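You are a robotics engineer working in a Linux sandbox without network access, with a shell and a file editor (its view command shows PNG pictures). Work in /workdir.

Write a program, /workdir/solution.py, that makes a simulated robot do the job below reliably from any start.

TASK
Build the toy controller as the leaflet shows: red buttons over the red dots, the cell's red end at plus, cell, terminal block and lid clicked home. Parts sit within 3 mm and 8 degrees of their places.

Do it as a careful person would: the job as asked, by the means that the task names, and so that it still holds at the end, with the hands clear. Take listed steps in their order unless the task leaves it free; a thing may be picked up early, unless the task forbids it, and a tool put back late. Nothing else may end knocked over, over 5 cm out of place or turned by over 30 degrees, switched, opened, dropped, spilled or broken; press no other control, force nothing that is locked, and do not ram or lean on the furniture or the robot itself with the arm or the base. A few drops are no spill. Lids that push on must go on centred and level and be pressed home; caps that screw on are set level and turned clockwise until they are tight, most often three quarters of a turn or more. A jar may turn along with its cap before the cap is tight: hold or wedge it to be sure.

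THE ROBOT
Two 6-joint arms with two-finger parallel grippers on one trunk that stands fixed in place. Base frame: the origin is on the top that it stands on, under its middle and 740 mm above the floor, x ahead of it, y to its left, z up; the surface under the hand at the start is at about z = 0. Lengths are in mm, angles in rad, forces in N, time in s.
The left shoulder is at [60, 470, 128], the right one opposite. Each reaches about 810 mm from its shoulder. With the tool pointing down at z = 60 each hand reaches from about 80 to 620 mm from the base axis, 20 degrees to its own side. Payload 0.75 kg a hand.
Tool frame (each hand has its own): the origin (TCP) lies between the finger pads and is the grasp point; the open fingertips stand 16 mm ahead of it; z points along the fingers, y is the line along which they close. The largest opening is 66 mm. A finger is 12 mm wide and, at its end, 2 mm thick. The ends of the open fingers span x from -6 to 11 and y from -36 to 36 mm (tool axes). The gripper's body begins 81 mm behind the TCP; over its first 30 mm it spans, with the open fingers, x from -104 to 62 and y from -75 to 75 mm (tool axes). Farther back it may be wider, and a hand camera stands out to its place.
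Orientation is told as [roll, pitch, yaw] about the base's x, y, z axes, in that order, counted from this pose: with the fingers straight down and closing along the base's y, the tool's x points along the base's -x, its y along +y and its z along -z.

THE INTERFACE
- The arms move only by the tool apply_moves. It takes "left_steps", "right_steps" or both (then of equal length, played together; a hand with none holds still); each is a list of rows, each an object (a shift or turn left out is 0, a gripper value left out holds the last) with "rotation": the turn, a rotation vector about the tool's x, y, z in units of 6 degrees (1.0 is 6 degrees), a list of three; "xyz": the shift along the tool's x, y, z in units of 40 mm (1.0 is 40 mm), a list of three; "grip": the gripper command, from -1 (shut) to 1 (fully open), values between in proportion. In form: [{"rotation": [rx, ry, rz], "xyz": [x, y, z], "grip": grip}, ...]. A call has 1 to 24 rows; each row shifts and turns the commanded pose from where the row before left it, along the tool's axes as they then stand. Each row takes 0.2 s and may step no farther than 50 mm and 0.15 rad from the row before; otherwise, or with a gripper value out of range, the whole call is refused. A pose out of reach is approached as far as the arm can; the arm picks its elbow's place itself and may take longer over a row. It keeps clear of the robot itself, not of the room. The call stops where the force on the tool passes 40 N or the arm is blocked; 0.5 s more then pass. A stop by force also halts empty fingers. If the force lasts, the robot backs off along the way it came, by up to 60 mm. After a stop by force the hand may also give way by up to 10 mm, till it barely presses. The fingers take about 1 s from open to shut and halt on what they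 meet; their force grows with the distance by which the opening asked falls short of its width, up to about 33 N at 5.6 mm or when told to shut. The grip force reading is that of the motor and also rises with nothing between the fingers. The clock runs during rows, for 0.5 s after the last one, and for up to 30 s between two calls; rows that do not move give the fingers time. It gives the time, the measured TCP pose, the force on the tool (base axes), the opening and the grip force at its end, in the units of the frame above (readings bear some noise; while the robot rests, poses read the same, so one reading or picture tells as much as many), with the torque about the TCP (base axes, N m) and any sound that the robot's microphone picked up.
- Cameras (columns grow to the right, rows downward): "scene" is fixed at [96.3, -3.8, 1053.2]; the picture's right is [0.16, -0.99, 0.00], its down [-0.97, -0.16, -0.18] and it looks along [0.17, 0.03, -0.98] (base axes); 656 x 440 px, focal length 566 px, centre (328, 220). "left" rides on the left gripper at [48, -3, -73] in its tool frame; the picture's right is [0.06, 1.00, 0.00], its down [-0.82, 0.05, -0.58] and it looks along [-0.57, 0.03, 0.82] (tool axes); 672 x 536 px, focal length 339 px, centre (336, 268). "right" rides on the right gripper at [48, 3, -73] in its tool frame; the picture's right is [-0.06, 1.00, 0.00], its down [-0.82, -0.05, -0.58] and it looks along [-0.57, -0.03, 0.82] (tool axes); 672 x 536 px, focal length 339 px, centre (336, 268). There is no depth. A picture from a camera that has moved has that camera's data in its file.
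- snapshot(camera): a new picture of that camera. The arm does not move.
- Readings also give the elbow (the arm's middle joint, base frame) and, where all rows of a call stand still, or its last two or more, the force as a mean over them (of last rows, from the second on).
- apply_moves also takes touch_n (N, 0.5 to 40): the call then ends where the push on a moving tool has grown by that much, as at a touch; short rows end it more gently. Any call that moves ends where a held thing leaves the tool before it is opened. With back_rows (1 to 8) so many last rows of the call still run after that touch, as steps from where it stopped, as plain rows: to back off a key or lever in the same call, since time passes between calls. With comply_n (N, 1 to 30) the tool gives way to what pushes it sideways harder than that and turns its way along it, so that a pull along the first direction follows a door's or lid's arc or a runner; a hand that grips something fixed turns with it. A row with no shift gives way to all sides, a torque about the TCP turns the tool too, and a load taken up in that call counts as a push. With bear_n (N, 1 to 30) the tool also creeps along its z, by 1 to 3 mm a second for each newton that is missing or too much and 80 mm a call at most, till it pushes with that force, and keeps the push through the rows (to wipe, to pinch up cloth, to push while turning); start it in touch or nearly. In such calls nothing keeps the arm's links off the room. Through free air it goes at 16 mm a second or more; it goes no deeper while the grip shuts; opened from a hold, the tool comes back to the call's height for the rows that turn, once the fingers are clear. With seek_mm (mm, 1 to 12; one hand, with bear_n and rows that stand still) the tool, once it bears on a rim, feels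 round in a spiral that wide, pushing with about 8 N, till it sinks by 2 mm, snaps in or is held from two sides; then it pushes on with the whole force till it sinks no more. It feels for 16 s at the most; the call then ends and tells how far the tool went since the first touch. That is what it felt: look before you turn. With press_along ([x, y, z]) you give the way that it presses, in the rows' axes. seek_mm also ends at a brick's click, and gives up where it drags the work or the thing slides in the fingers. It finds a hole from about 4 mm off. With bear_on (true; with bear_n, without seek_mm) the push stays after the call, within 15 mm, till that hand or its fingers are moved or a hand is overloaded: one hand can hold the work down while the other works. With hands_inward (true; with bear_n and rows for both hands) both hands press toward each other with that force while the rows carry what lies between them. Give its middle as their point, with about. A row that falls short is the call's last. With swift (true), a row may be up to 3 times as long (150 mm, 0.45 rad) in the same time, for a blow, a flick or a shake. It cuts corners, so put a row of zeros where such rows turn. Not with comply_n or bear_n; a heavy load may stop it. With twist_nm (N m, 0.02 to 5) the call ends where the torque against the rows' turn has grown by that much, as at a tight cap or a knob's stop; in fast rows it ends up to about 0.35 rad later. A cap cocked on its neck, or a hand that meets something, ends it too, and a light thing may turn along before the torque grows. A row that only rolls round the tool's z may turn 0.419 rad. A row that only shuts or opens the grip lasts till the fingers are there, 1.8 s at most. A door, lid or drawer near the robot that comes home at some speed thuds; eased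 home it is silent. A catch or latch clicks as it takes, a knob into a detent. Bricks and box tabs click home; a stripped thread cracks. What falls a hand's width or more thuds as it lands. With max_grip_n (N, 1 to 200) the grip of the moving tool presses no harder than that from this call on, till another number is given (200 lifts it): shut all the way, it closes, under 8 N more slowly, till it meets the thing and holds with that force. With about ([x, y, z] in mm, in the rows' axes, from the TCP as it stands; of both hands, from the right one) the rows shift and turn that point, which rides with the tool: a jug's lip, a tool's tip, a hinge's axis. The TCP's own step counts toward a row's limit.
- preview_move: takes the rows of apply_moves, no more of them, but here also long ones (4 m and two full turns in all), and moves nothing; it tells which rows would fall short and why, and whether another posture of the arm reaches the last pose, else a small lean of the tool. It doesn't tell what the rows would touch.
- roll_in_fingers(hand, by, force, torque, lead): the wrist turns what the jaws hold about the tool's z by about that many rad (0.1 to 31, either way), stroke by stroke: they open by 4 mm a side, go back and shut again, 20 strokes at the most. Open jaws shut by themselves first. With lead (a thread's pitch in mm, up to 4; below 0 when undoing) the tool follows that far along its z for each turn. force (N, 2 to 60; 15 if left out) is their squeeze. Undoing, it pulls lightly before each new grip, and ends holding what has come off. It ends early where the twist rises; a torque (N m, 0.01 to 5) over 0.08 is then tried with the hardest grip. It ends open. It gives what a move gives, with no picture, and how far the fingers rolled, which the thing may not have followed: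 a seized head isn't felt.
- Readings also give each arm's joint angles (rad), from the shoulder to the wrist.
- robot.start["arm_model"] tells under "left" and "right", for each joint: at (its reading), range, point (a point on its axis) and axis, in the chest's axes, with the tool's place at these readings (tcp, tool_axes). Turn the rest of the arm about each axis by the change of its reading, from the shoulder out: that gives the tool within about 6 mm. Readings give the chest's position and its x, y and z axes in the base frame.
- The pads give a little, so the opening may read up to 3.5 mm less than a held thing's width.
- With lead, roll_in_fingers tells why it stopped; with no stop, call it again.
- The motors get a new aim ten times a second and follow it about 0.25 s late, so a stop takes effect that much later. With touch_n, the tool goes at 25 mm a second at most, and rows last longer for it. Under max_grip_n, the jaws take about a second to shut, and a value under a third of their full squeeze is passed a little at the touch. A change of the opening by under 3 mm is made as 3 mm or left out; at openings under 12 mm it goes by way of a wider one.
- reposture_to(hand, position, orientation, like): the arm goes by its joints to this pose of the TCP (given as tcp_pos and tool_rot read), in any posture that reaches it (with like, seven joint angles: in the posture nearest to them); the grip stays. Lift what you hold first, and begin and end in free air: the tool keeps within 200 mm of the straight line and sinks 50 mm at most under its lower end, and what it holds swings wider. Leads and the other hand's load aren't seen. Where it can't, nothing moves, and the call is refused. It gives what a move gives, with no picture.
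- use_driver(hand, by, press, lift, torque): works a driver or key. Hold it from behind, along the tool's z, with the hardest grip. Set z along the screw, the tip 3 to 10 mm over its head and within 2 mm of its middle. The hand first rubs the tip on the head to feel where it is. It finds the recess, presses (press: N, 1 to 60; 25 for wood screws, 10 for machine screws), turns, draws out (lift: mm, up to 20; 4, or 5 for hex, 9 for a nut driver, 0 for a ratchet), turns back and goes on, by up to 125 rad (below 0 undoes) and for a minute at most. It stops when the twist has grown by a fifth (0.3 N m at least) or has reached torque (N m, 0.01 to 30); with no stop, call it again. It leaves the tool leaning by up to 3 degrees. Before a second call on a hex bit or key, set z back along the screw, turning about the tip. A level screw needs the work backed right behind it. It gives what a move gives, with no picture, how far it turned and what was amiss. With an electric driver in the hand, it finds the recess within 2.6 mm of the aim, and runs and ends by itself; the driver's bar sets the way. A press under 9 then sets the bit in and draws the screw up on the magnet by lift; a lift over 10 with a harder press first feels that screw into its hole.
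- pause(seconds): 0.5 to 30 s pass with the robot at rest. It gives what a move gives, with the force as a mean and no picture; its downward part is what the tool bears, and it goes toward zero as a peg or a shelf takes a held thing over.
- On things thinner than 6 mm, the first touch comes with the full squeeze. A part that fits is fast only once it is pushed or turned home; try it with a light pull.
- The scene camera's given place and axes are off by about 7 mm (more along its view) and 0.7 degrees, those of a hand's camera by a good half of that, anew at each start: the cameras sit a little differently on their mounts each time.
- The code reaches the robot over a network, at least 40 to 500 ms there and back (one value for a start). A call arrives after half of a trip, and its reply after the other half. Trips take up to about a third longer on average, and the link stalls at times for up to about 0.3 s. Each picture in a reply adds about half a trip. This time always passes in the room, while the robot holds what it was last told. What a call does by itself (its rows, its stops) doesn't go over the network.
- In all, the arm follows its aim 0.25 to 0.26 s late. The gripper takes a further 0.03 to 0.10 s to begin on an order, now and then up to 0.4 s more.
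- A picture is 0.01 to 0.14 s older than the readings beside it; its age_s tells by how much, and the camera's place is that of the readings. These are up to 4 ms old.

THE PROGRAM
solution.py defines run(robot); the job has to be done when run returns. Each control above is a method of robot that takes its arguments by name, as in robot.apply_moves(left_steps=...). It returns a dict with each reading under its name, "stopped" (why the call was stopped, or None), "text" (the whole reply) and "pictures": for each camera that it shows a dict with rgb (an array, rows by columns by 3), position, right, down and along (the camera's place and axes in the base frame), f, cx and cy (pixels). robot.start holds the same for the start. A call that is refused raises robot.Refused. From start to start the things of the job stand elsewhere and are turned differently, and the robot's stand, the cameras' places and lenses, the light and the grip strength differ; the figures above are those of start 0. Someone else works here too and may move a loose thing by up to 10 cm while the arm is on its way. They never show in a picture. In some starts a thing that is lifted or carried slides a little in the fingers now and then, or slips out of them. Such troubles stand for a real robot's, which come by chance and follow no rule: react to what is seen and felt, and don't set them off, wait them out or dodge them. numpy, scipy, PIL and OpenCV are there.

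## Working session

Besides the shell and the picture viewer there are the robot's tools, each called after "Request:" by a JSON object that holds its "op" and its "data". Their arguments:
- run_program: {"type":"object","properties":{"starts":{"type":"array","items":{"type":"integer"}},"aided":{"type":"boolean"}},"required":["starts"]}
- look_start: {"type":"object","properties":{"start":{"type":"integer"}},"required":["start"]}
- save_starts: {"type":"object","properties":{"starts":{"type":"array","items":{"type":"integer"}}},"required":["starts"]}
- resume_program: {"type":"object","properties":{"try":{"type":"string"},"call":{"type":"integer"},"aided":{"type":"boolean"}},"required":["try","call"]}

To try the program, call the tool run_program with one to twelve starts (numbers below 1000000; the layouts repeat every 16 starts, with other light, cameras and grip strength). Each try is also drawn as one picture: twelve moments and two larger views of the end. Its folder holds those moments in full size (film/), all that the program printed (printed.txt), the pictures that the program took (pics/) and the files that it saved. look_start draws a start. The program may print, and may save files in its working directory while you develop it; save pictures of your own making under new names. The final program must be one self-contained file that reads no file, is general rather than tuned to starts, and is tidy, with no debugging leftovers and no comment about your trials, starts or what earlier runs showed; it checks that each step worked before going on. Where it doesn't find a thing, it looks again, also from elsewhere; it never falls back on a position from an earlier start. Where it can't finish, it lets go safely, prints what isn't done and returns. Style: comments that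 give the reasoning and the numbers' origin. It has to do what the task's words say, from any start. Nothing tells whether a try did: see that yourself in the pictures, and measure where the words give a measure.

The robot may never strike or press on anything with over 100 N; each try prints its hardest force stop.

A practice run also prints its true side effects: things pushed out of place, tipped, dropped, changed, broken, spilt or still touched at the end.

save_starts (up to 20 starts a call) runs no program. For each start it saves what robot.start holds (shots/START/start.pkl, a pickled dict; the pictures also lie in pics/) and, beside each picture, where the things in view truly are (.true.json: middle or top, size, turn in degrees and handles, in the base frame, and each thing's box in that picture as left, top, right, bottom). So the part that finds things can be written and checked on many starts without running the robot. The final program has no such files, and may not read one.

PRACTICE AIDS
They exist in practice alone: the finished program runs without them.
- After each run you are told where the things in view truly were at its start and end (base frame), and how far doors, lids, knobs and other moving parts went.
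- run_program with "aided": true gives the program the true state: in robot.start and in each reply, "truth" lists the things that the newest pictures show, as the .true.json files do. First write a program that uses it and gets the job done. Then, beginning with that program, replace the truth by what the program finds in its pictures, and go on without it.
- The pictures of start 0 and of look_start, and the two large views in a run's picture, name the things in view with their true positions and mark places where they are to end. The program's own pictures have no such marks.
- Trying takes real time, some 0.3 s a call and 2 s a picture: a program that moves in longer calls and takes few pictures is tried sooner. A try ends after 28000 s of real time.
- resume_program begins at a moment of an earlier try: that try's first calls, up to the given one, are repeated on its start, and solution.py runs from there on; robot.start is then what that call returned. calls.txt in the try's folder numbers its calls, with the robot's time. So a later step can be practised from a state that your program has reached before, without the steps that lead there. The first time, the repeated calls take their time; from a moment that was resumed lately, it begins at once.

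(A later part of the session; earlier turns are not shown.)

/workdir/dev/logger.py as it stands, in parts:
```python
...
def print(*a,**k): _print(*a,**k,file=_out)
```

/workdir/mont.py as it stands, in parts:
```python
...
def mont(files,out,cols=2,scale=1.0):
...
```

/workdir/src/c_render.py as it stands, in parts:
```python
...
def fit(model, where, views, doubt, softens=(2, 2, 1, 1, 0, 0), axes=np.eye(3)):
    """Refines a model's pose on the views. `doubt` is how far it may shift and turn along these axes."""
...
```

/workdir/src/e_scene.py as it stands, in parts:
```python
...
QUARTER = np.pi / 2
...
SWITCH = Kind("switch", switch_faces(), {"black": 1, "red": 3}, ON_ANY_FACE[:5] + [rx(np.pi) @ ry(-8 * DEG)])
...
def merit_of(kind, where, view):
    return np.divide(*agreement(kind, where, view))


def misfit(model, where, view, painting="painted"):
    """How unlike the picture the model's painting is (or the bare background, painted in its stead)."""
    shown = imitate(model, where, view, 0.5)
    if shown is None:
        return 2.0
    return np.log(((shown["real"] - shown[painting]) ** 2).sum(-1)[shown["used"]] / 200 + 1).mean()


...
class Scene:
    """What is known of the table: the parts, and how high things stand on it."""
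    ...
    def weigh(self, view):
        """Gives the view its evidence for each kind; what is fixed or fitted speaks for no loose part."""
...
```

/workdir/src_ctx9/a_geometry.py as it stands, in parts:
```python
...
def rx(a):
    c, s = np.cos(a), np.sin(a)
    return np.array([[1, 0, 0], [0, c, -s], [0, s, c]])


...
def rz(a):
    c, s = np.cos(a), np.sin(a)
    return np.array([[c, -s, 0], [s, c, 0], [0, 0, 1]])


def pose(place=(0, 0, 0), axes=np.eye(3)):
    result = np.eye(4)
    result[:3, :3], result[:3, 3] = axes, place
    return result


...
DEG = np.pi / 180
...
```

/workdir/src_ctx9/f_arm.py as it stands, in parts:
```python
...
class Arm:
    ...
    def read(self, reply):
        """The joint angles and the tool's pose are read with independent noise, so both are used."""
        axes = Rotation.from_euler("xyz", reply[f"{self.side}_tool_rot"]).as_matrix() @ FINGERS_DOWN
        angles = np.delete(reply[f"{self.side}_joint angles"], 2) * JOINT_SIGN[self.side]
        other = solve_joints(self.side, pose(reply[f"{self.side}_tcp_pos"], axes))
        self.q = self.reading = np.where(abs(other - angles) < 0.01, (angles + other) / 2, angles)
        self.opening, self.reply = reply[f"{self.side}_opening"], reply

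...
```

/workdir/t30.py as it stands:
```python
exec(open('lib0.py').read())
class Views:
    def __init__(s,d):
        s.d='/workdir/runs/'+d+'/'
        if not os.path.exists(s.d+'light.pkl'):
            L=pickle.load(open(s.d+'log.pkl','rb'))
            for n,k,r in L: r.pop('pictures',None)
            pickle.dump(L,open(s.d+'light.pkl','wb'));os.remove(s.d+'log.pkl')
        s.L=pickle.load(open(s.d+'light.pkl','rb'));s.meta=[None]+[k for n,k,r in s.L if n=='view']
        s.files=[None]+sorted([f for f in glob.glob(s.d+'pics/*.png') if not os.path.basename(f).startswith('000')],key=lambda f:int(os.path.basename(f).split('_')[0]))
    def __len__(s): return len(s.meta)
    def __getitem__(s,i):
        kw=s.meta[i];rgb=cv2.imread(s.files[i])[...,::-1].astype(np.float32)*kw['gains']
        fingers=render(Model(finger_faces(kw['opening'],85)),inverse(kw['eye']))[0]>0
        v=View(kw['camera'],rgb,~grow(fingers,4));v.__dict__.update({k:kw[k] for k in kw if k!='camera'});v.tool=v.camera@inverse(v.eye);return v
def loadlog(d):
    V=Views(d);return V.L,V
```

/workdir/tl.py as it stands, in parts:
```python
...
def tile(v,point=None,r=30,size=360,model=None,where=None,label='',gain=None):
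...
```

Request:
{"op": "run_program", "data": {"starts": [2,5,8,10,100,107,102,108], "aided": true}}

```text
start 2: the program ran to its end; ended at 1672 s after 853 calls; force stops 0; side effects: none; picture: runs/022_start2/film.png
truly, at the start (base frame, mm): large micro switch middle [313.0, 282.0, 20.0], turned 101.0 degrees; large micro switch middle [210.0, 113.0, 20.0], turned 120.0 degrees; large micro switch middle [280.0, 187.0, 20.0], turned 56.0 degrees; large micro switch middle [480.0, 105.0, 20.0], turned 166.0 degrees; large micro switch middle [346.0, 187.0, 20.0], turned -49.0 degrees; large micro switch middle [418.0, 143.0, 20.0], turned -163.0 degrees; wooden key pad middle [296.0, -260.0, 21.0], turned 152.0 degrees; wooden key pad middle [308.0, -210.0, 21.0], turned -60.0 degrees; wooden key pad middle [363.0, -220.0, 21.0], turned 166.0 degrees; wooden key pad middle [394.0, -341.0, 21.0], turned 69.0 degrees; wooden key pad middle [321.0, -326.0, 21.0], turned -151.0 degrees; wooden key pad middle [251.0, -359.0, 21.0], turned 101.0 degrees; wooden key pad middle [448.0, -219.0, 21.0], turned -163.0 degrees; wooden key pad middle [422.0, -279.0, 21.0], turned 6.0 degrees; rechargeable cell middle [416.0, 265.0, 18.0], turned 46.0 degrees; terminal block middle [497.0, 181.0, 17.0], turned 21.0 degrees
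truly, at the end (base frame, mm): large micro switch middle [283.0, 0.0, 23.0], turned -89.0 degrees; large micro switch middle [306.0, -93.0, 23.0], turned 0.0 degrees; large micro switch middle [260.0, -93.0, 23.0], turned 179.0 degrees; large micro switch middle [283.0, -116.0, 23.0], turned -89.0 degrees; large micro switch middle [306.0, 23.0, 23.0], turned 0.0 degrees; large micro switch middle [283.0, -70.0, 23.0], turned 90.0 degrees; large micro switch middle [260.0, 23.0, 23.0], turned -180.0 degrees; large micro switch middle [283.0, 46.0, 23.0], turned 90.0 degrees; wooden key pad middle [313.0, 22.0, 43.0], turned -91.0 degrees; wooden key pad middle [282.0, -63.0, 43.0], turned 0.0 degrees; wooden key pad middle [283.0, -124.0, 43.0], turned 0.0 degrees; wooden key pad middle [252.0, -94.0, 43.0], turned 90.0 degrees; wooden key pad middle [312.0, -94.0, 43.0], turned 89.0 degrees; wooden key pad middle [283.0, -7.0, 43.0], turned 180.0 degrees; wooden key pad middle [253.0, 23.0, 43.0], turned 90.0 degrees; rechargeable cell middle [259.0, -35.0, 21.0], turned -90.0 degrees
wall 2969 cpu 308 troubles 8 rss 488

start 5: the program ran to its end; ended at 1183 s after 577 calls; force stops 0; side effects: none; picture: runs/022_start5/film.png
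truly, at the start (base frame, mm): large micro switch middle [282.0, 235.0, 20.0], turned 31.0 degrees; large micro switch middle [209.0, 203.0, 20.0], turned -22.0 degrees; large micro switch middle [188.0, 135.0, 9.0], turned -90.0 degrees; large micro switch middle [193.0, 316.0, 9.0], turned -117.0 degrees; large micro switch middle [429.0, 149.0, 20.0], turned 158.0 degrees; large micro switch middle [349.0, 224.0, 20.0], turned -164.0 degrees; large micro switch middle [429.0, 192.0, 20.0], turned -40.0 degrees; large micro switch middle [330.0, 96.0, 20.0], turned 80.0 degrees; wooden key pad middle [279.0, -272.0, 21.0], turned 137.0 degrees; wooden key pad middle [424.0, -194.0, 21.0], turned 62.0 degrees; wooden key pad middle [472.0, -198.0, 21.0], turned -93.0 degrees; wooden key pad middle [288.0, -373.0, 21.0], turned 104.0 degrees; wooden key pad middle [410.0, -353.0, 21.0], turned -103.0 degrees; wooden key pad middle [311.0, -319.0, 21.0], turned 0.0 degrees; wooden key pad middle [476.0, -257.0, 21.0], turned 27.0 degrees; wooden key pad middle [396.0, -261.0, 21.0], turned -109.0 degrees
truly, at the end (base frame, mm): large micro switch middle [283.0, 0.0, 23.0], turned -90.0 degrees; large micro switch middle [282.0, -71.0, 23.0], turned 90.0 degrees; large micro switch middle [282.0, -116.0, 23.0], turned -90.0 degrees; large micro switch middle [306.0, -93.0, 23.0], turned 0.0 degrees; large micro switch middle [260.0, 22.0, 23.0], turned -180.0 degrees; large micro switch middle [283.0, 46.0, 23.0], turned 90.0 degrees; large micro switch middle [306.0, 23.0, 23.0], turned 0.0 degrees; large micro switch middle [259.0, -93.0, 23.0], turned 180.0 degrees; wooden key pad middle [283.0, -64.0, 43.0], turned -180.0 degrees; wooden key pad middle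 [283.0, -7.0, 43.0], turned -180.0 degrees; wooden key pad middle [313.0, -93.0, 43.0], turned -90.0 degrees; wooden key pad middle [253.0, -94.0, 43.0], turned 90.0 degrees; wooden key pad middle [313.0, 22.0, 43.0], turned 90.0 degrees; wooden key pad middle [283.0, -124.0, 43.0], turned 1.0 degrees; wooden key pad middle [282.0, 52.0, 43.0], turned -180.0 degrees; wooden key pad middle [253.0, 22.0, 43.0], turned -90.0 degrees
wall 2061 cpu 213 troubles 0 rss 496

start 8: the program ran to its end; ended at 1076 s after 449 calls; force stops 0; side effects: none; picture: runs/022_start8/film.png
truly, at the start (base frame, mm): large micro switch middle [302.0, 275.0, 5.0], turned 23.0 degrees; large micro switch middle [204.0, 158.0, 20.0], turned 161.0 degrees; large micro switch middle [164.0, 127.0, 9.0], turned -62.0 degrees; large micro switch middle [292.0, 293.0, 9.0], turned -60.0 degrees; large micro switch middle [431.0, 29.0, 20.0], turned -41.0 degrees; large micro switch middle [445.0, 86.0, 20.0], turned -86.0 degrees; large micro switch middle [409.0, 95.0, 20.0], turned 82.0 degrees; large micro switch middle [481.0, 170.0, 20.0], turned 140.0 degrees; wooden key pad middle [426.0, -347.0, 21.0], turned -155.0 degrees; wooden key pad middle [342.0, -420.0, 21.0], turned 39.0 degrees; wooden key pad middle [380.0, -330.0, 21.0], turned -60.0 degrees; wooden key pad middle [435.0, -270.0, 21.0], turned -166.0 degrees; wooden key pad middle [383.0, -268.0, 21.0], turned -122.0 degrees; wooden key pad middle [401.0, -424.0, 21.0], turned 40.0 degrees; wooden key pad middle [290.0, -414.0, 21.0], turned -52.0 degrees; wooden key pad middle [479.0, -280.0, 21.0], turned -143.0 degrees
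truly, at the end (base frame, mm): large micro switch middle [303.0, 275.0, 5.0], turned 23.0 degrees; large micro switch middle [306.0, -27.0, 23.0], turned 0.0 degrees; large micro switch middle [306.0, -143.0, 23.0], turned 0.0 degrees; large micro switch middle [283.0, -120.0, 23.0], turned 90.0 degrees; large micro switch middle [259.0, -143.0, 23.0], turned -180.0 degrees; large micro switch middle [283.0, -50.0, 23.0], turned -90.0 degrees; large micro switch middle [283.0, -4.0, 23.0], turned 90.0 degrees; large micro switch middle [260.0, -27.0, 23.0], turned -180.0 degrees; wooden key pad middle [426.0, -347.0, 21.0], turned -155.0 degrees; wooden key pad middle [342.0, -420.0, 21.0], turned 39.0 degrees; wooden key pad middle [401.0, -424.0, 21.0], turned 40.0 degrees; wooden key pad middle [290.0, -414.0, 21.0], turned -52.0 degrees; rechargeable cell middle [258.0, -85.0, 21.0], turned -90.0 degrees; terminal block middle [307.0, -85.0, 22.0], turned 90.0 degrees; controller lid middle [430.0, -128.0, 22.0], turned -104.0 degrees; black plug middle [294.0, 376.0, 6.0], turned -1.0 degrees
wall 1878 cpu 326 troubles 0 rss 478

start 10: the program ran to its end; ended at 1168 s after 551 calls; force stops 0; side effects: none; picture: runs/022_start10/film.png
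truly, at the start (base frame, mm): large micro switch middle [174.0, 271.0, 9.0], turned -141.0 degrees; large micro switch middle [179.0, 157.0, 9.0], turned -23.0 degrees; large micro switch middle [188.0, 58.0, 9.0], turned -96.0 degrees; large micro switch middle [149.0, 208.0, 9.0], turned 62.0 degrees; large micro switch middle [302.0, 77.0, 20.0], turned -93.0 degrees; large micro switch middle [261.0, 155.0, 20.0], turned 14.0 degrees; large micro switch middle [355.0, 176.0, 20.0], turned 3.0 degrees; large micro switch middle [450.0, 77.0, 20.0], turned -53.0 degrees; wooden key pad middle [272.0, -373.0, 21.0], turned 172.0 degrees; wooden key pad middle [347.0, -267.0, 21.0], turned 144.0 degrees; wooden key pad middle [357.0, -353.0, 21.0], turned -174.0 degrees; wooden key pad middle [424.0, -299.0, 21.0], turned 58.0 degrees; wooden key pad middle [456.0, -362.0, 21.0], turned -44.0 degrees; wooden key pad middle [368.0, -305.0, 21.0], turned 5.0 degrees; wooden key pad middle [305.0, -408.0, 21.0], turned -130.0 degrees; wooden key pad middle [409.0, -404.0, 21.0], turned -125.0 degrees
truly, at the end (base frame, mm): large micro switch middle [260.0, -142.0, 23.0], turned -180.0 degrees; large micro switch middle [283.0, -119.0, 23.0], turned 90.0 degrees; large micro switch middle [306.0, -142.0, 23.0], turned 0.0 degrees; large micro switch middle [283.0, -165.0, 23.0], turned -90.0 degrees; large micro switch middle [260.0, -26.0, 23.0], turned 180.0 degrees; large micro switch middle [306.0, -26.0, 23.0], turned 0.0 degrees; large micro switch middle [283.0, -3.0, 23.0], turned 90.0 degrees; large micro switch middle [283.0, -49.0, 23.0], turned -90.0 degrees; wooden key pad middle [283.0, -112.0, 43.0], turned -180.0 degrees; wooden key pad middle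 [313.0, -142.0, 43.0], turned -90.0 degrees; wooden key pad middle [283.0, -172.0, 43.0], turned -179.0 degrees; wooden key pad middle [253.0, -26.0, 43.0], turned 90.0 degrees; wooden key pad middle [313.0, -26.0, 43.0], turned -90.0 degrees; wooden key pad middle [283.0, 4.0, 43.0], turned -180.0 degrees; wooden key pad middle [253.0, -142.0, 43.0], turned -89.0 degrees; wooden key pad middle [283.0, -56.0, 43.0], turned 0.0 degrees
wall 1997 cpu 166 troubles 1 rss 431

start 100: the program ran to its end; ended at 1482 s after 651 calls; force stops 0; side effects: none; picture: runs/022_start100/film.png
truly, at the start (base frame, mm): large micro switch middle [215.0, 388.0, 9.0], turned -123.0 degrees; large micro switch middle [179.0, 172.0, 5.0], turned -83.0 degrees; large micro switch middle [166.0, 225.0, 9.0], turned -87.0 degrees; large micro switch middle [178.0, 336.0, 5.0], turned -124.0 degrees; large micro switch middle [405.0, 225.0, 20.0], turned -1.0 degrees; large micro switch middle [361.0, 169.0, 20.0], turned 177.0 degrees; large micro switch middle [439.0, 167.0, 20.0], turned 169.0 degrees; large micro switch middle [495.0, 161.0, 20.0], turned 0.0 degrees; wooden key pad middle [254.0, -227.0, 21.0], turned 180.0 degrees; wooden key pad middle [440.0, -180.0, 21.0], turned -94.0 degrees; wooden key pad middle [409.0, -183.0, 21.0], turned -74.0 degrees; wooden key pad middle [368.0, -217.0, 21.0], turned 60.0 degrees; wooden key pad middle [311.0, -239.0, 21.0], turned -59.0 degrees; wooden key pad middle [409.0, -333.0, 10.0], turned 158.0 degrees; rechargeable cell middle [296.0, 213.0, 18.0], turned -156.0 degrees; terminal block middle [487.0, 189.0, 17.0], turned 3.0 degrees
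truly, at the end (base frame, mm): large micro switch middle [261.0, -44.0, 23.0], turned -180.0 degrees; large micro switch middle [307.0, -44.0, 23.0], turned 0.0 degrees; large micro switch middle [284.0, 49.0, 23.0], turned -90.0 degrees; large micro switch middle [284.0, -67.0, 23.0], turned -90.0 degrees; large micro switch middle [307.0, 73.0, 23.0], turned 0.0 degrees; large micro switch middle [283.0, 95.0, 23.0], turned 90.0 degrees; large micro switch middle [261.0, 73.0, 23.0], turned -180.0 degrees; large micro switch middle [284.0, -21.0, 23.0], turned 90.0 degrees; wooden key pad middle [315.0, -43.0, 43.0], turned -89.0 degrees; wooden key pad middle [285.0, -73.0, 43.0], turned -179.0 degrees; wooden key pad middle [313.0, 73.0, 43.0], turned 91.0 degrees; wooden key pad middle [283.0, 42.0, 43.0], turned 1.0 degrees; wooden key pad middle [282.0, 103.0, 43.0], turned -179.0 degrees; wooden key pad middle [254.0, -44.0, 43.0], turned -89.0 degrees; wooden key pad middle [284.0, -14.0, 43.0], turned -179.0 degrees; wooden key pad middle [253.0, 72.0, 43.0], turned 91.0 degrees
wall 2369 cpu 235 troubles 1 rss 468

start 107: the program ran to its end; ended at 1846 s after 759 calls; force stops 0; side effects: none; picture: runs/022_start107/film.png
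truly, at the start (base frame, mm): large micro switch middle [226.0, 368.0, 9.0], turned 4.0 degrees; large micro switch middle [172.0, 213.0, 9.0], turned -129.0 degrees; large micro switch middle [214.0, 157.0, 20.0], turned 17.0 degrees; large micro switch middle [180.0, 378.0, 9.0], turned 155.0 degrees; large micro switch middle [484.0, 304.0, 20.0], turned 3.0 degrees; large micro switch middle [373.0, 208.0, 20.0], turned 123.0 degrees; large micro switch middle [496.0, 273.0, 20.0], turned -25.0 degrees; large micro switch middle [489.0, 216.0, 20.0], turned 162.0 degrees; wooden key pad middle [284.0, -258.0, 21.0], turned -160.0 degrees; wooden key pad middle [489.0, -154.0, 21.0], turned 54.0 degrees; wooden key pad middle [296.0, -197.0, 21.0], turned 86.0 degrees; wooden key pad middle [436.0, -307.0, 21.0], turned 130.0 degrees; wooden key pad middle [367.0, -363.0, 10.0], turned 129.0 degrees; wooden key pad middle [401.0, -196.0, 21.0], turned 60.0 degrees; wooden key pad middle [366.0, -247.0, 21.0], turned 175.0 degrees; rechargeable cell middle [318.0, 297.0, 18.0], turned 81.0 degrees
truly, at the end (base frame, mm): large micro switch middle [283.0, -66.0, 23.0], turned -90.0 degrees; large micro switch middle [284.0, -21.0, 23.0], turned 90.0 degrees; large micro switch middle [261.0, -43.0, 23.0], turned 180.0 degrees; large micro switch middle [306.0, -44.0, 23.0], turned 0.0 degrees; large micro switch middle [307.0, 72.0, 23.0], turned 0.0 degrees; large micro switch middle [284.0, 95.0, 23.0], turned 90.0 degrees; large micro switch middle [283.0, 49.0, 23.0], turned -90.0 degrees; large micro switch middle [261.0, 72.0, 23.0], turned 180.0 degrees; wooden key pad middle [314.0, -43.0, 43.0], turned -90.0 degrees; wooden key pad middle [254.0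, -44.0, 43.0], turned -90.0 degrees; wooden key pad middle [313.0, 73.0, 43.0], turned 90.0 degrees; wooden key pad middle [283.0, 102.0, 43.0], turned 0.0 degrees; wooden key pad middle [253.0, 73.0, 43.0], turned 90.0 degrees; wooden key pad middle [284.0, -14.0, 43.0], turned -179.0 degrees; wooden key pad middle [283.0, 43.0, 43.0], turned 0.0 degrees; wooden key pad middle [284.0, -74.0, 43.0], turned -179.0 degrees
wall 2974 cpu 421 troubles 1 rss 515

start 102: the program ran to its end; ended at 1461 s after 644 calls; force stops 0; side effects: none; picture: runs/022_start102/film.png
truly, at the start (base frame, mm): large micro switch middle [300.0, 336.0, 20.0], turned 169.0 degrees; large micro switch middle [257.0, 210.0, 20.0], turned 48.0 degrees; large micro switch middle [192.0, 280.0, 15.0], turned -37.0 degrees; large micro switch middle [204.0, 382.0, 9.0], turned 140.0 degrees; large micro switch middle [323.0, 176.0, 20.0], turned 79.0 degrees; large micro switch middle [358.0, 146.0, 20.0], turned -1.0 degrees; large micro switch middle [402.0, 285.0, 20.0], turned 176.0 degrees; large micro switch middle [411.0, 224.0, 20.0], turned -53.0 degrees; wooden key pad middle [263.0, -337.0, 7.0], turned 108.0 degrees; wooden key pad middle [445.0, -254.0, 21.0], turned 65.0 degrees; wooden key pad middle [473.0, -136.0, 21.0], turned 84.0 degrees; wooden key pad middle [384.0, -172.0, 21.0], turned -98.0 degrees; wooden key pad middle [365.0, -338.0, 7.0], turned -171.0 degrees; wooden key pad middle [388.0, -348.0, 7.0], turned -171.0 degrees; wooden key pad middle [335.0, -217.0, 21.0], turned 52.0 degrees; wooden key pad middle [279.0, -213.0, 21.0], turned -28.0 degrees
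truly, at the end (base frame, mm): large micro switch middle [261.0, 72.0, 23.0], turned -180.0 degrees; large micro switch middle [284.0, 49.0, 23.0], turned -89.0 degrees; large micro switch middle [284.0, -66.0, 23.0], turned -90.0 degrees; large micro switch middle [306.0, -43.0, 23.0], turned 0.0 degrees; large micro switch middle [261.0, -44.0, 23.0], turned -180.0 degrees; large micro switch middle [284.0, -20.0, 23.0], turned 90.0 degrees; large micro switch middle [284.0, 95.0, 23.0], turned 90.0 degrees; large micro switch middle [307.0, 72.0, 23.0], turned 0.0 degrees; wooden key pad middle [314.0, -44.0, 43.0], turned -90.0 degrees; wooden key pad middle [284.0, 43.0, 43.0], turned 0.0 degrees; wooden key pad middle [284.0, 102.0, 43.0], turned -180.0 degrees; wooden key pad middle [253.0, 72.0, 43.0], turned -90.0 degrees; wooden key pad middle [284.0, -14.0, 43.0], turned 0.0 degrees; wooden key pad middle [254.0, -44.0, 43.0], turned 90.0 degrees; wooden key pad middle [284.0, -74.0, 43.0], turned 2.0 degrees; wooden key pad middle [314.0, 72.0, 43.0], turned -90.0 degrees
wall 2422 cpu 257 troubles 0 rss 451

start 108: the program ran to its end; ended at 1481 s after 652 calls; force stops 0; side effects: none; picture: runs/022_start108/film.png
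truly, at the start (base frame, mm): large micro switch middle [247.0, 239.0, 20.0], turned 58.0 degrees; large micro switch middle [192.0, 122.0, 15.0], turned 171.0 degrees; large micro switch middle [160.0, 176.0, 9.0], turned -23.0 degrees; large micro switch middle [239.0, 188.0, 20.0], turned 46.0 degrees; large micro switch middle [308.0, 137.0, 20.0], turned 86.0 degrees; large micro switch middle [410.0, 207.0, 20.0], turned -27.0 degrees; large micro switch middle [437.0, 70.0, 20.0], turned -134.0 degrees; large micro switch middle [499.0, 153.0, 20.0], turned 85.0 degrees; wooden key pad middle [294.0, -374.0, 21.0], turned 14.0 degrees; wooden key pad middle [313.0, -293.0, 21.0], turned 93.0 degrees; wooden key pad middle [455.0, -287.0, 21.0], turned -46.0 degrees; wooden key pad middle [393.0, -261.0, 21.0], turned -146.0 degrees; wooden key pad middle [262.0, -320.0, 21.0], turned 7.0 degrees; wooden key pad middle [391.0, -335.0, 21.0], turned 42.0 degrees; wooden key pad middle [383.0, -470.0, 10.0], turned 26.0 degrees; wooden key pad middle [288.0, -251.0, 20.0], turned 5.0 degrees
truly, at the end (base frame, mm): large micro switch middle [306.0, -143.0, 23.0], turned 0.0 degrees; large micro switch middle [283.0, -165.0, 23.0], turned -90.0 degrees; large micro switch middle [260.0, -142.0, 23.0], turned -180.0 degrees; large micro switch middle [306.0, -27.0, 23.0], turned 1.0 degrees; large micro switch middle [283.0, -3.0, 23.0], turned 90.0 degrees; large micro switch middle [260.0, -26.0, 23.0], turned -179.0 degrees; large micro switch middle [283.0, -50.0, 23.0], turned -90.0 degrees; large micro switch middle [283.0, -119.0, 23.0], turned 91.0 degrees; wooden key pad middle [282.0, 4.0, 43.0], turned -180.0 degrees; wooden key pad middle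 [252.0, -26.0, 43.0], turned 90.0 degrees; wooden key pad middle [283.0, -112.0, 43.0], turned 0.0 degrees; wooden key pad middle [253.0, -142.0, 43.0], turned -89.0 degrees; wooden key pad middle [283.0, -172.0, 43.0], turned -179.0 degrees; rechargeable cell middle [259.0, -84.0, 21.0], turned -90.0 degrees; terminal block middle [307.0, -84.0, 22.0], turned -90.0 degrees; controller lid middle [283.0, -84.0, 42.0], turned 90.0 degrees
wall 2380 cpu 234 troubles 0 rss 492
```

```bash
cd /workdir && for s in 2 5 8 10 100 107 102 108; do echo "== $s: $(tail -2 runs/022_start$s/debug.txt | head -1 | cut -c1-150)"; grep -n "TROUBLE\|leant" runs/022_start$s/debug.txt | cut -c1-150; done; grep PLAN runs/022_start8/debug.txt | tail -22 | cut -c1-170
```

```text
== 2: The controller is built.
560:TROUBLE something is in the way of the key pad
587:TROUBLE something is in the way of the key pad
651:TROUBLE something is in the way of the key pad
677:TROUBLE something is in the way of the key pad
702:TROUBLE something is in the way of the key pad
729:TROUBLE something is in the way of the key pad
756:TROUBLE something is in the way of the key pad
804:TROUBLE something is in the way of the key pad
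== 5: The controller is built.
== 8: Not done: right switch 1, lid, left key pad 1, left key pad 2, left key pad 3, left key pad 4, right key pad 1, right key pad 2, right key pad 3, righ
== 10: The controller is built.
64:TROUBLE a pose is out of reach
== 100: The controller is built.
339:TROUBLE the fingers don't hold the switch as they should
== 107: The controller is built.
235:TROUBLE something is in the way of the switch
== 102: The controller is built.
== 108: The controller is built.
PLAN switch [-354.19   14.33   15.85] [-0. -1.  0.] 0.59 left None 4.77 [ 0.16 -0.55 -0.82] 835.8 27.8 49.74
PLAN switch [-358.91   20.05    5.15] [ 0. -1. -0.] 0.76 left None 5.28 [ 0.57  0.   -0.82] 847.4 27.8 49.74
PLAN switch [-359.02   20.05    5.1 ] [ 0. -1.  0.] 0.76 left None 5.28 None 855.1 27.8 49.74
PLAN switch [-358.94   20.13    5.15] [ 0. -1. -0.] 0.79 left None 5.28 [-0.24  0.52 -0.82] 874.6 27.8 49.74
PLAN switch [-354.51   11.85   12.93] [-0.14  0.   -0.99] 0.65 left None 8.74 [ 0.16 -0.55 -0.82] 881.0 9.7 49.74
PLAN switch [-359.04   19.99    5.13] [ 0. -1. -0.] 0.8 left None 5.29 None 888.8 27.8 49.74
PLAN switch [-358.95   20.11    5.15] [ 0. -1. -0.] 0.79 left None 5.27 [-0.24  0.52 -0.82] 903.9 27.8 49.74
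PLAN switch [-358.22   11.75   13.9 ] [-1.  0. -0.] 0.65 left None 4.29 [ 0.36 -0.44 -0.82] 910.6 9.7 49.74
PLAN switch [-358.37   24.89   11.7 ] [-0.14 -0.   -0.99] 0.54 left None 7.53 [-0.54  0.19 -0.82] 918.1 9.7 49.74
PLAN switch [-359.01   20.06    5.07] [ 0. -1.  0.] 0.78 left None 5.3 None 929.7 27.8 49.74
PLAN switch [-358.96   20.13    5.15] [ 0. -1. -0.] 0.79 left None 5.28 [ 0.31  0.48 -0.82] 946.6 27.8 49.74
PLAN switch [-359.28   19.94    5.02] [-0.01 -1.    0.07] 0.78 left None 5.25 None 955.0 27.8 49.74
PLAN switch [-358.99   20.14    5.15] [ 0. -1.  0.] 0.77 left None 5.27 [-0.24  0.52 -0.82] 974.1 27.8 49.74
PLAN switch [-354.8    12.4    11.71] [-0.14  0.   -0.99] 0.67 left None 7.67 [ 0.36 -0.44 -0.82] 980.9 9.7 49.74
PLAN switch [-363.04   28.62   13.89] [-1.  0. -0.] 0.59 left None 4.89 [-0.24  0.52 -0.82] 988.9 9.7 49.74
PLAN switch [-358.94   12.41   13.9 ] [-1.  0. -0.] 0.71 left None 4.29 [ 0.5  -0.26 -0.82] 998.1 9.7 49.74
PLAN switch [-366.8    24.27   11.72] [-0.14  0.   -0.99] 0.53 left None 7.79 [-0.56  0.08 -0.82] 1004.8 9.7 49.74
PLAN switch [-359.     20.09    5.05] [ 0. -1.  0.] 0.75 left None 5.3 None 1014.7 27.8 49.74
PLAN switch [-358.94   20.11    5.15] [ 0. -1. -0.] 0.8 left None 5.27 [ 0.31  0.48 -0.82] 1031.8 27.8 49.74
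PLAN switch [-359.02   20.03    5.11] [-0. -1.  0.] 0.79 left None 5.28 None 1040.2 27.8 49.74
PLAN switch [-358.94   20.12    5.15] [ 0. -1. -0.] 0.78 left None 5.28 [-0.24  0.52 -0.82] 1055.0 27.8 49.74
PLAN switch [-356.51   13.4    13.9 ] [-1.  0. -0.] 0.72 left None 4.28 [ 0.36 -0.44 -0.82] 1062.5 9.7 49.74
```

View /workdir/runs/022_start8/film.png

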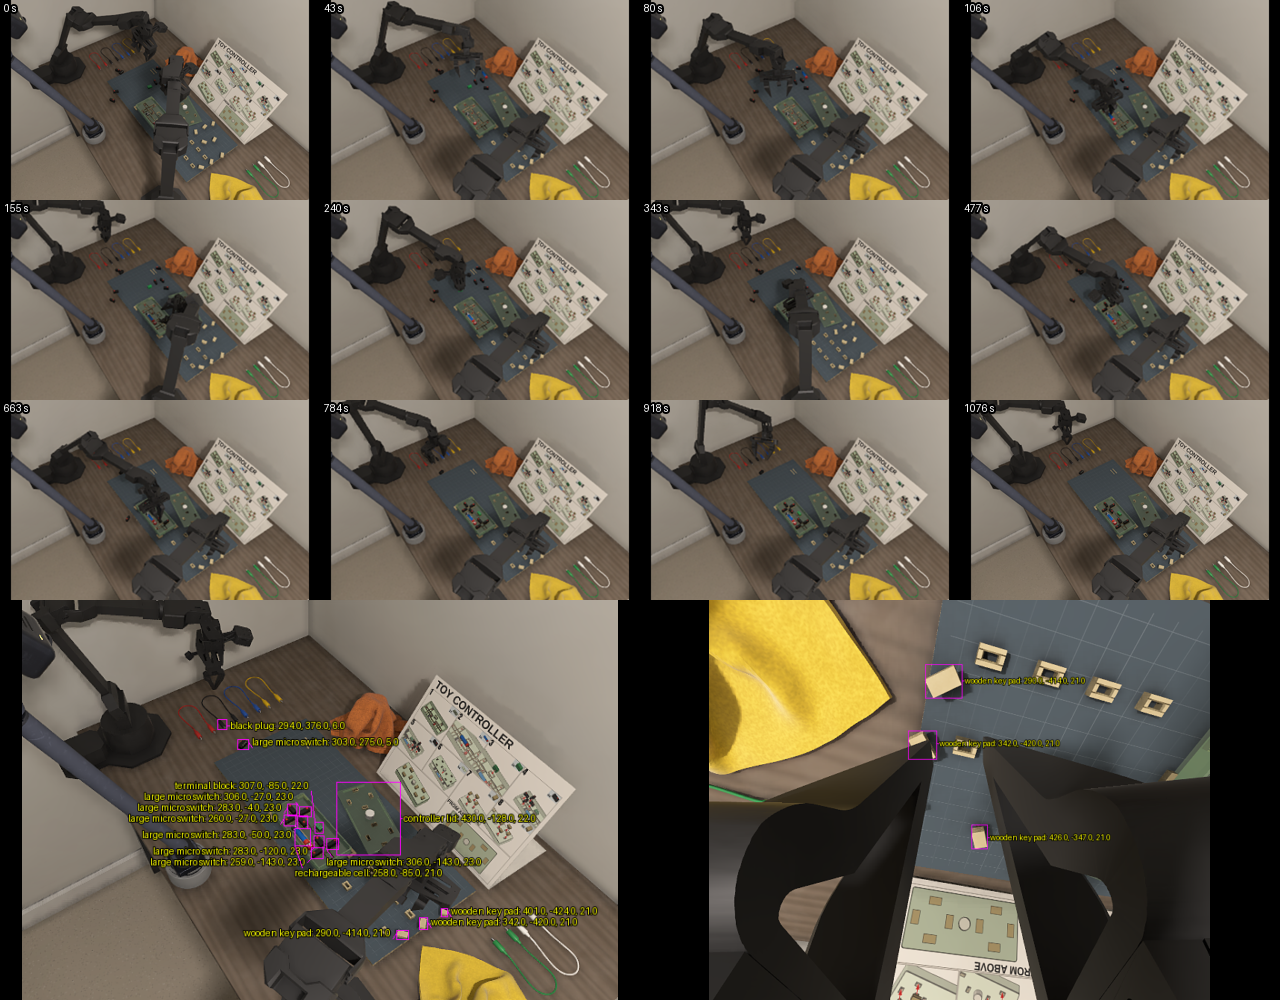

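```bash
cd /workdir && export OMP_NUM_THREADS=1 OPENBLAS_NUM_THREADS=1; grep -n -A1 "PLAN switch \[-35\|PLAN switch \[-36" runs/022_start8/debug.txt | grep -v '^--' | head -30 | cut -c1-150; cat > t73.py <<'E'
exec(open('tl.py').read())
L,V=loadlog('022_start8');n=len(V)
w=pose([-359,20.1,5.1],rz(0)@np.eye(3))
mont([tile(V[i],w[:3,3],45,300,label=i) for i in range(n-12,n)],'/tmp/m.png',4)
E
python3 t73.py
```

```text
292:PLAN switch [-364.89   11.73    7.9 ] [-0.  0.  1.] 0.76 left None 3.38 [ 0.16 -0.55 -0.82] 616.0 9.7 9.95
293-   look #101 left grid [0.21 0.12 0.24] call 308 cpu 139
320:PLAN switch [-359.11   19.97    5.14] [-0. -1.  0.] 0.75 left None 5.27 [-0.37 -0.43 -0.82] 672.1 27.8 49.74
321-   look #109 left grid [-0.23 -0.42  0.37] call 331 cpu 150
322:PLAN switch [-359.03   20.09    5.1 ] [ 0. -1.  0.] 0.79 left None 5.28 None 677.6 27.8 49.74
323-   look #110 left grid [-0.27  0.17  0.67] call 333 cpu 153
353:PLAN switch [-358.94   20.06    5.15] [ 0. -1. -0.] 0.79 left None 5.28 [ 0.31  0.48 -0.82] 746.6 27.8 49.74
354-   look #120 left grid [-0.02 -0.02  0.02] call 363 cpu 166
355:PLAN switch [-364.15   11.22   13.9 ] [-1. -0.  0.] 0.75 left None 3.82 [-0.37 -0.43 -0.82] 752.8 9.7 49.74
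356-   look #121 left grid [ 0.   -0.59  0.53] call 365 cpu 171
357:PLAN switch [-355.3    23.49   15.83] [ 0. -1.  0.] 0.61 left None 5.17 [ 0.31  0.48 -0.82] 760.1 27.8 39.79
358-   look #122 left grid [-0.   -0.02  0.02] call 367 cpu 176
359:PLAN switch [-363.47   11.97   13.91] [-1.  0.  0.] 0.79 left None 3.82 [-0.37 -0.43 -0.82] 768.2 9.7 49.74
360-   look #123 left grid [ 0.12 -0.65  0.51] call 369 cpu 181
361:PLAN switch [-355.31   23.55   15.83] [ 0. -1.  0.] 0.6 left None 5.18 [ 0.53  0.22 -0.82] 775.1 27.8 39.79
362-   look #124 left grid [ 0.24 -0.01  0.2 ] call 371 cpu 186
363:PLAN switch [-358.96   20.13    5.08] [ 0. -1.  0.] 0.8 left None 5.29 None 783.8 27.8 49.74
364-   look #125 left grid [-0.1   0.   -0.01] call 374 cpu 191
366:PLAN switch [-358.96   20.13    5.15] [ 0. -1. -0.] 0.8 left None 5.27 [-0.24  0.52 -0.82] 802.8 27.8 49.74
367-   look #127 left grid [-0.08  0.06  0.34] call 378 cpu 196
368:PLAN switch [-359.79   12.67   13.9 ] [-1.  0. -0.] 0.69 left None 4.28 [ 0.36 -0.44 -0.82] 809.2 9.7 49.74
369-   look #128 left grid [ 0.02 -0.2  -0.03] call 380 cpu 200
370:PLAN switch [-363.3    28.75   13.89] [-1.  0. -0.] 0.56 left None 4.82 [-0.24  0.52 -0.82] 816.1 9.7 49.74
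371-   look #129 left grid [0.03 0.02 0.62] call 382 cpu 206
372:PLAN switch [-352.97    8.8    20.76] [-0.14 -0.   -0.99] 0.61 left None 7.51 [ 0.05 -0.57 -0.82] 825.0 9.7 39.79
373-   look #130 left grid [ 0.27 -0.24  0.26] call 384 cpu 210
375:PLAN switch [-354.19   14.33   15.85] [-0. -1.  0.] 0.59 left None 4.77 [ 0.16 -0.55 -0.82] 835.8 27.8 49.74
376-   look #132 left grid [ 0.32 -0.26  0.43] call 388 cpu 216
378:PLAN switch [-358.91   20.05    5.15] [ 0. -1. -0.] 0.76 left None 5.28 [ 0.57  0.   -0.82] 847.4 27.8 49.74
379-   look #134 left grid [ 0.11 -0.18  0.08] call 392 cpu 221
```

View /tmp/m.png

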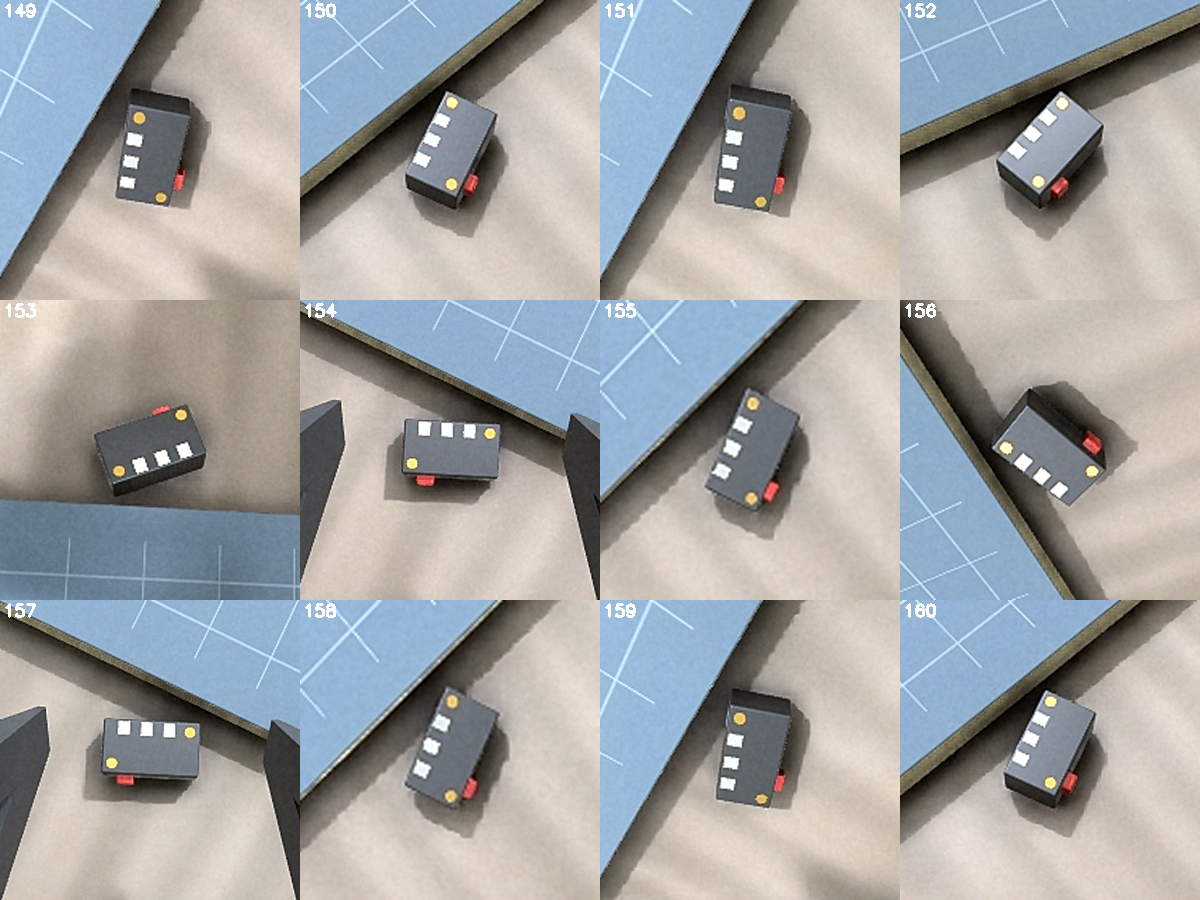

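```bash
cd /workdir && export OMP_NUM_THREADS=1 OPENBLAS_NUM_THREADS=1; cat > t74.py <<'E'
exec(open('tl.py').read())
L,V=loadlog('022_start8')
sc=Scene();ims=[]
w=pose([-359,20.1,5.1],rz(113*DEG)@rx(QUARTER))
for v in [V[i] for i in (152,154,155,156)]:
    sc.weigh(v)
w=fit(SWITCH.model,w,[V[i] for i in (152,154,156)],[3,3,.05,.002,.002,.3],(3,2,2,1,1,0));print(w)
for i in (149,150,152,153,154,155,156,157):
    v=V[i];sc.weigh(v)
    print(i,v.gains,'merit %.2f misfit %.2f bg %.2f'%(merit_of(SWITCH,w,v),misfit(SWITCH.model,w,v),misfit(SWITCH.model,w,v,'background')))
    ims.append(tile(v,w[:3,3],70,300,SWITCH.model,w,label=i))
    u=copy.copy(v);e=v.evidence[SWITCH];u.rgb=np.dstack([e[...,1],e[...,0],e[...,0]]).astype(np.float32)
    ims.append(tile(u,w[:3,3],70,300,label=i))
mont(ims,'/tmp/m.png',4)
E
python3 t74.py
```

```text
[[  -0.38    0.      0.93 -358.73]
 [   0.93   -0.      0.38   20.18]
 [   0.      1.     -0.      5.05]
 [   0.      0.      0.      1.  ]]
149 [0.96 1.06 1.2 ] merit 0.53 misfit 0.57 bg 2.23
150 [0.91 1.01 1.15] merit 0.47 misfit 0.74 bg 2.69
152 [0.89 0.99 1.11] merit 0.43 misfit 0.96 bg 3.05
153 [1.13 1.25 1.41] merit 0.40 misfit 0.68 bg 1.93
154 [0.97 1.08 1.22] merit 0.51 misfit 0.71 bg 2.53
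155 [0.89 0.99 1.12] merit 0.55 misfit 0.64 bg 1.67
156 [0.92 1.02 1.15] merit 0.48 misfit 0.86 bg 2.39
157 [0.86 0.97 1.09] merit 0.52 misfit 0.72 bg 2.58
```

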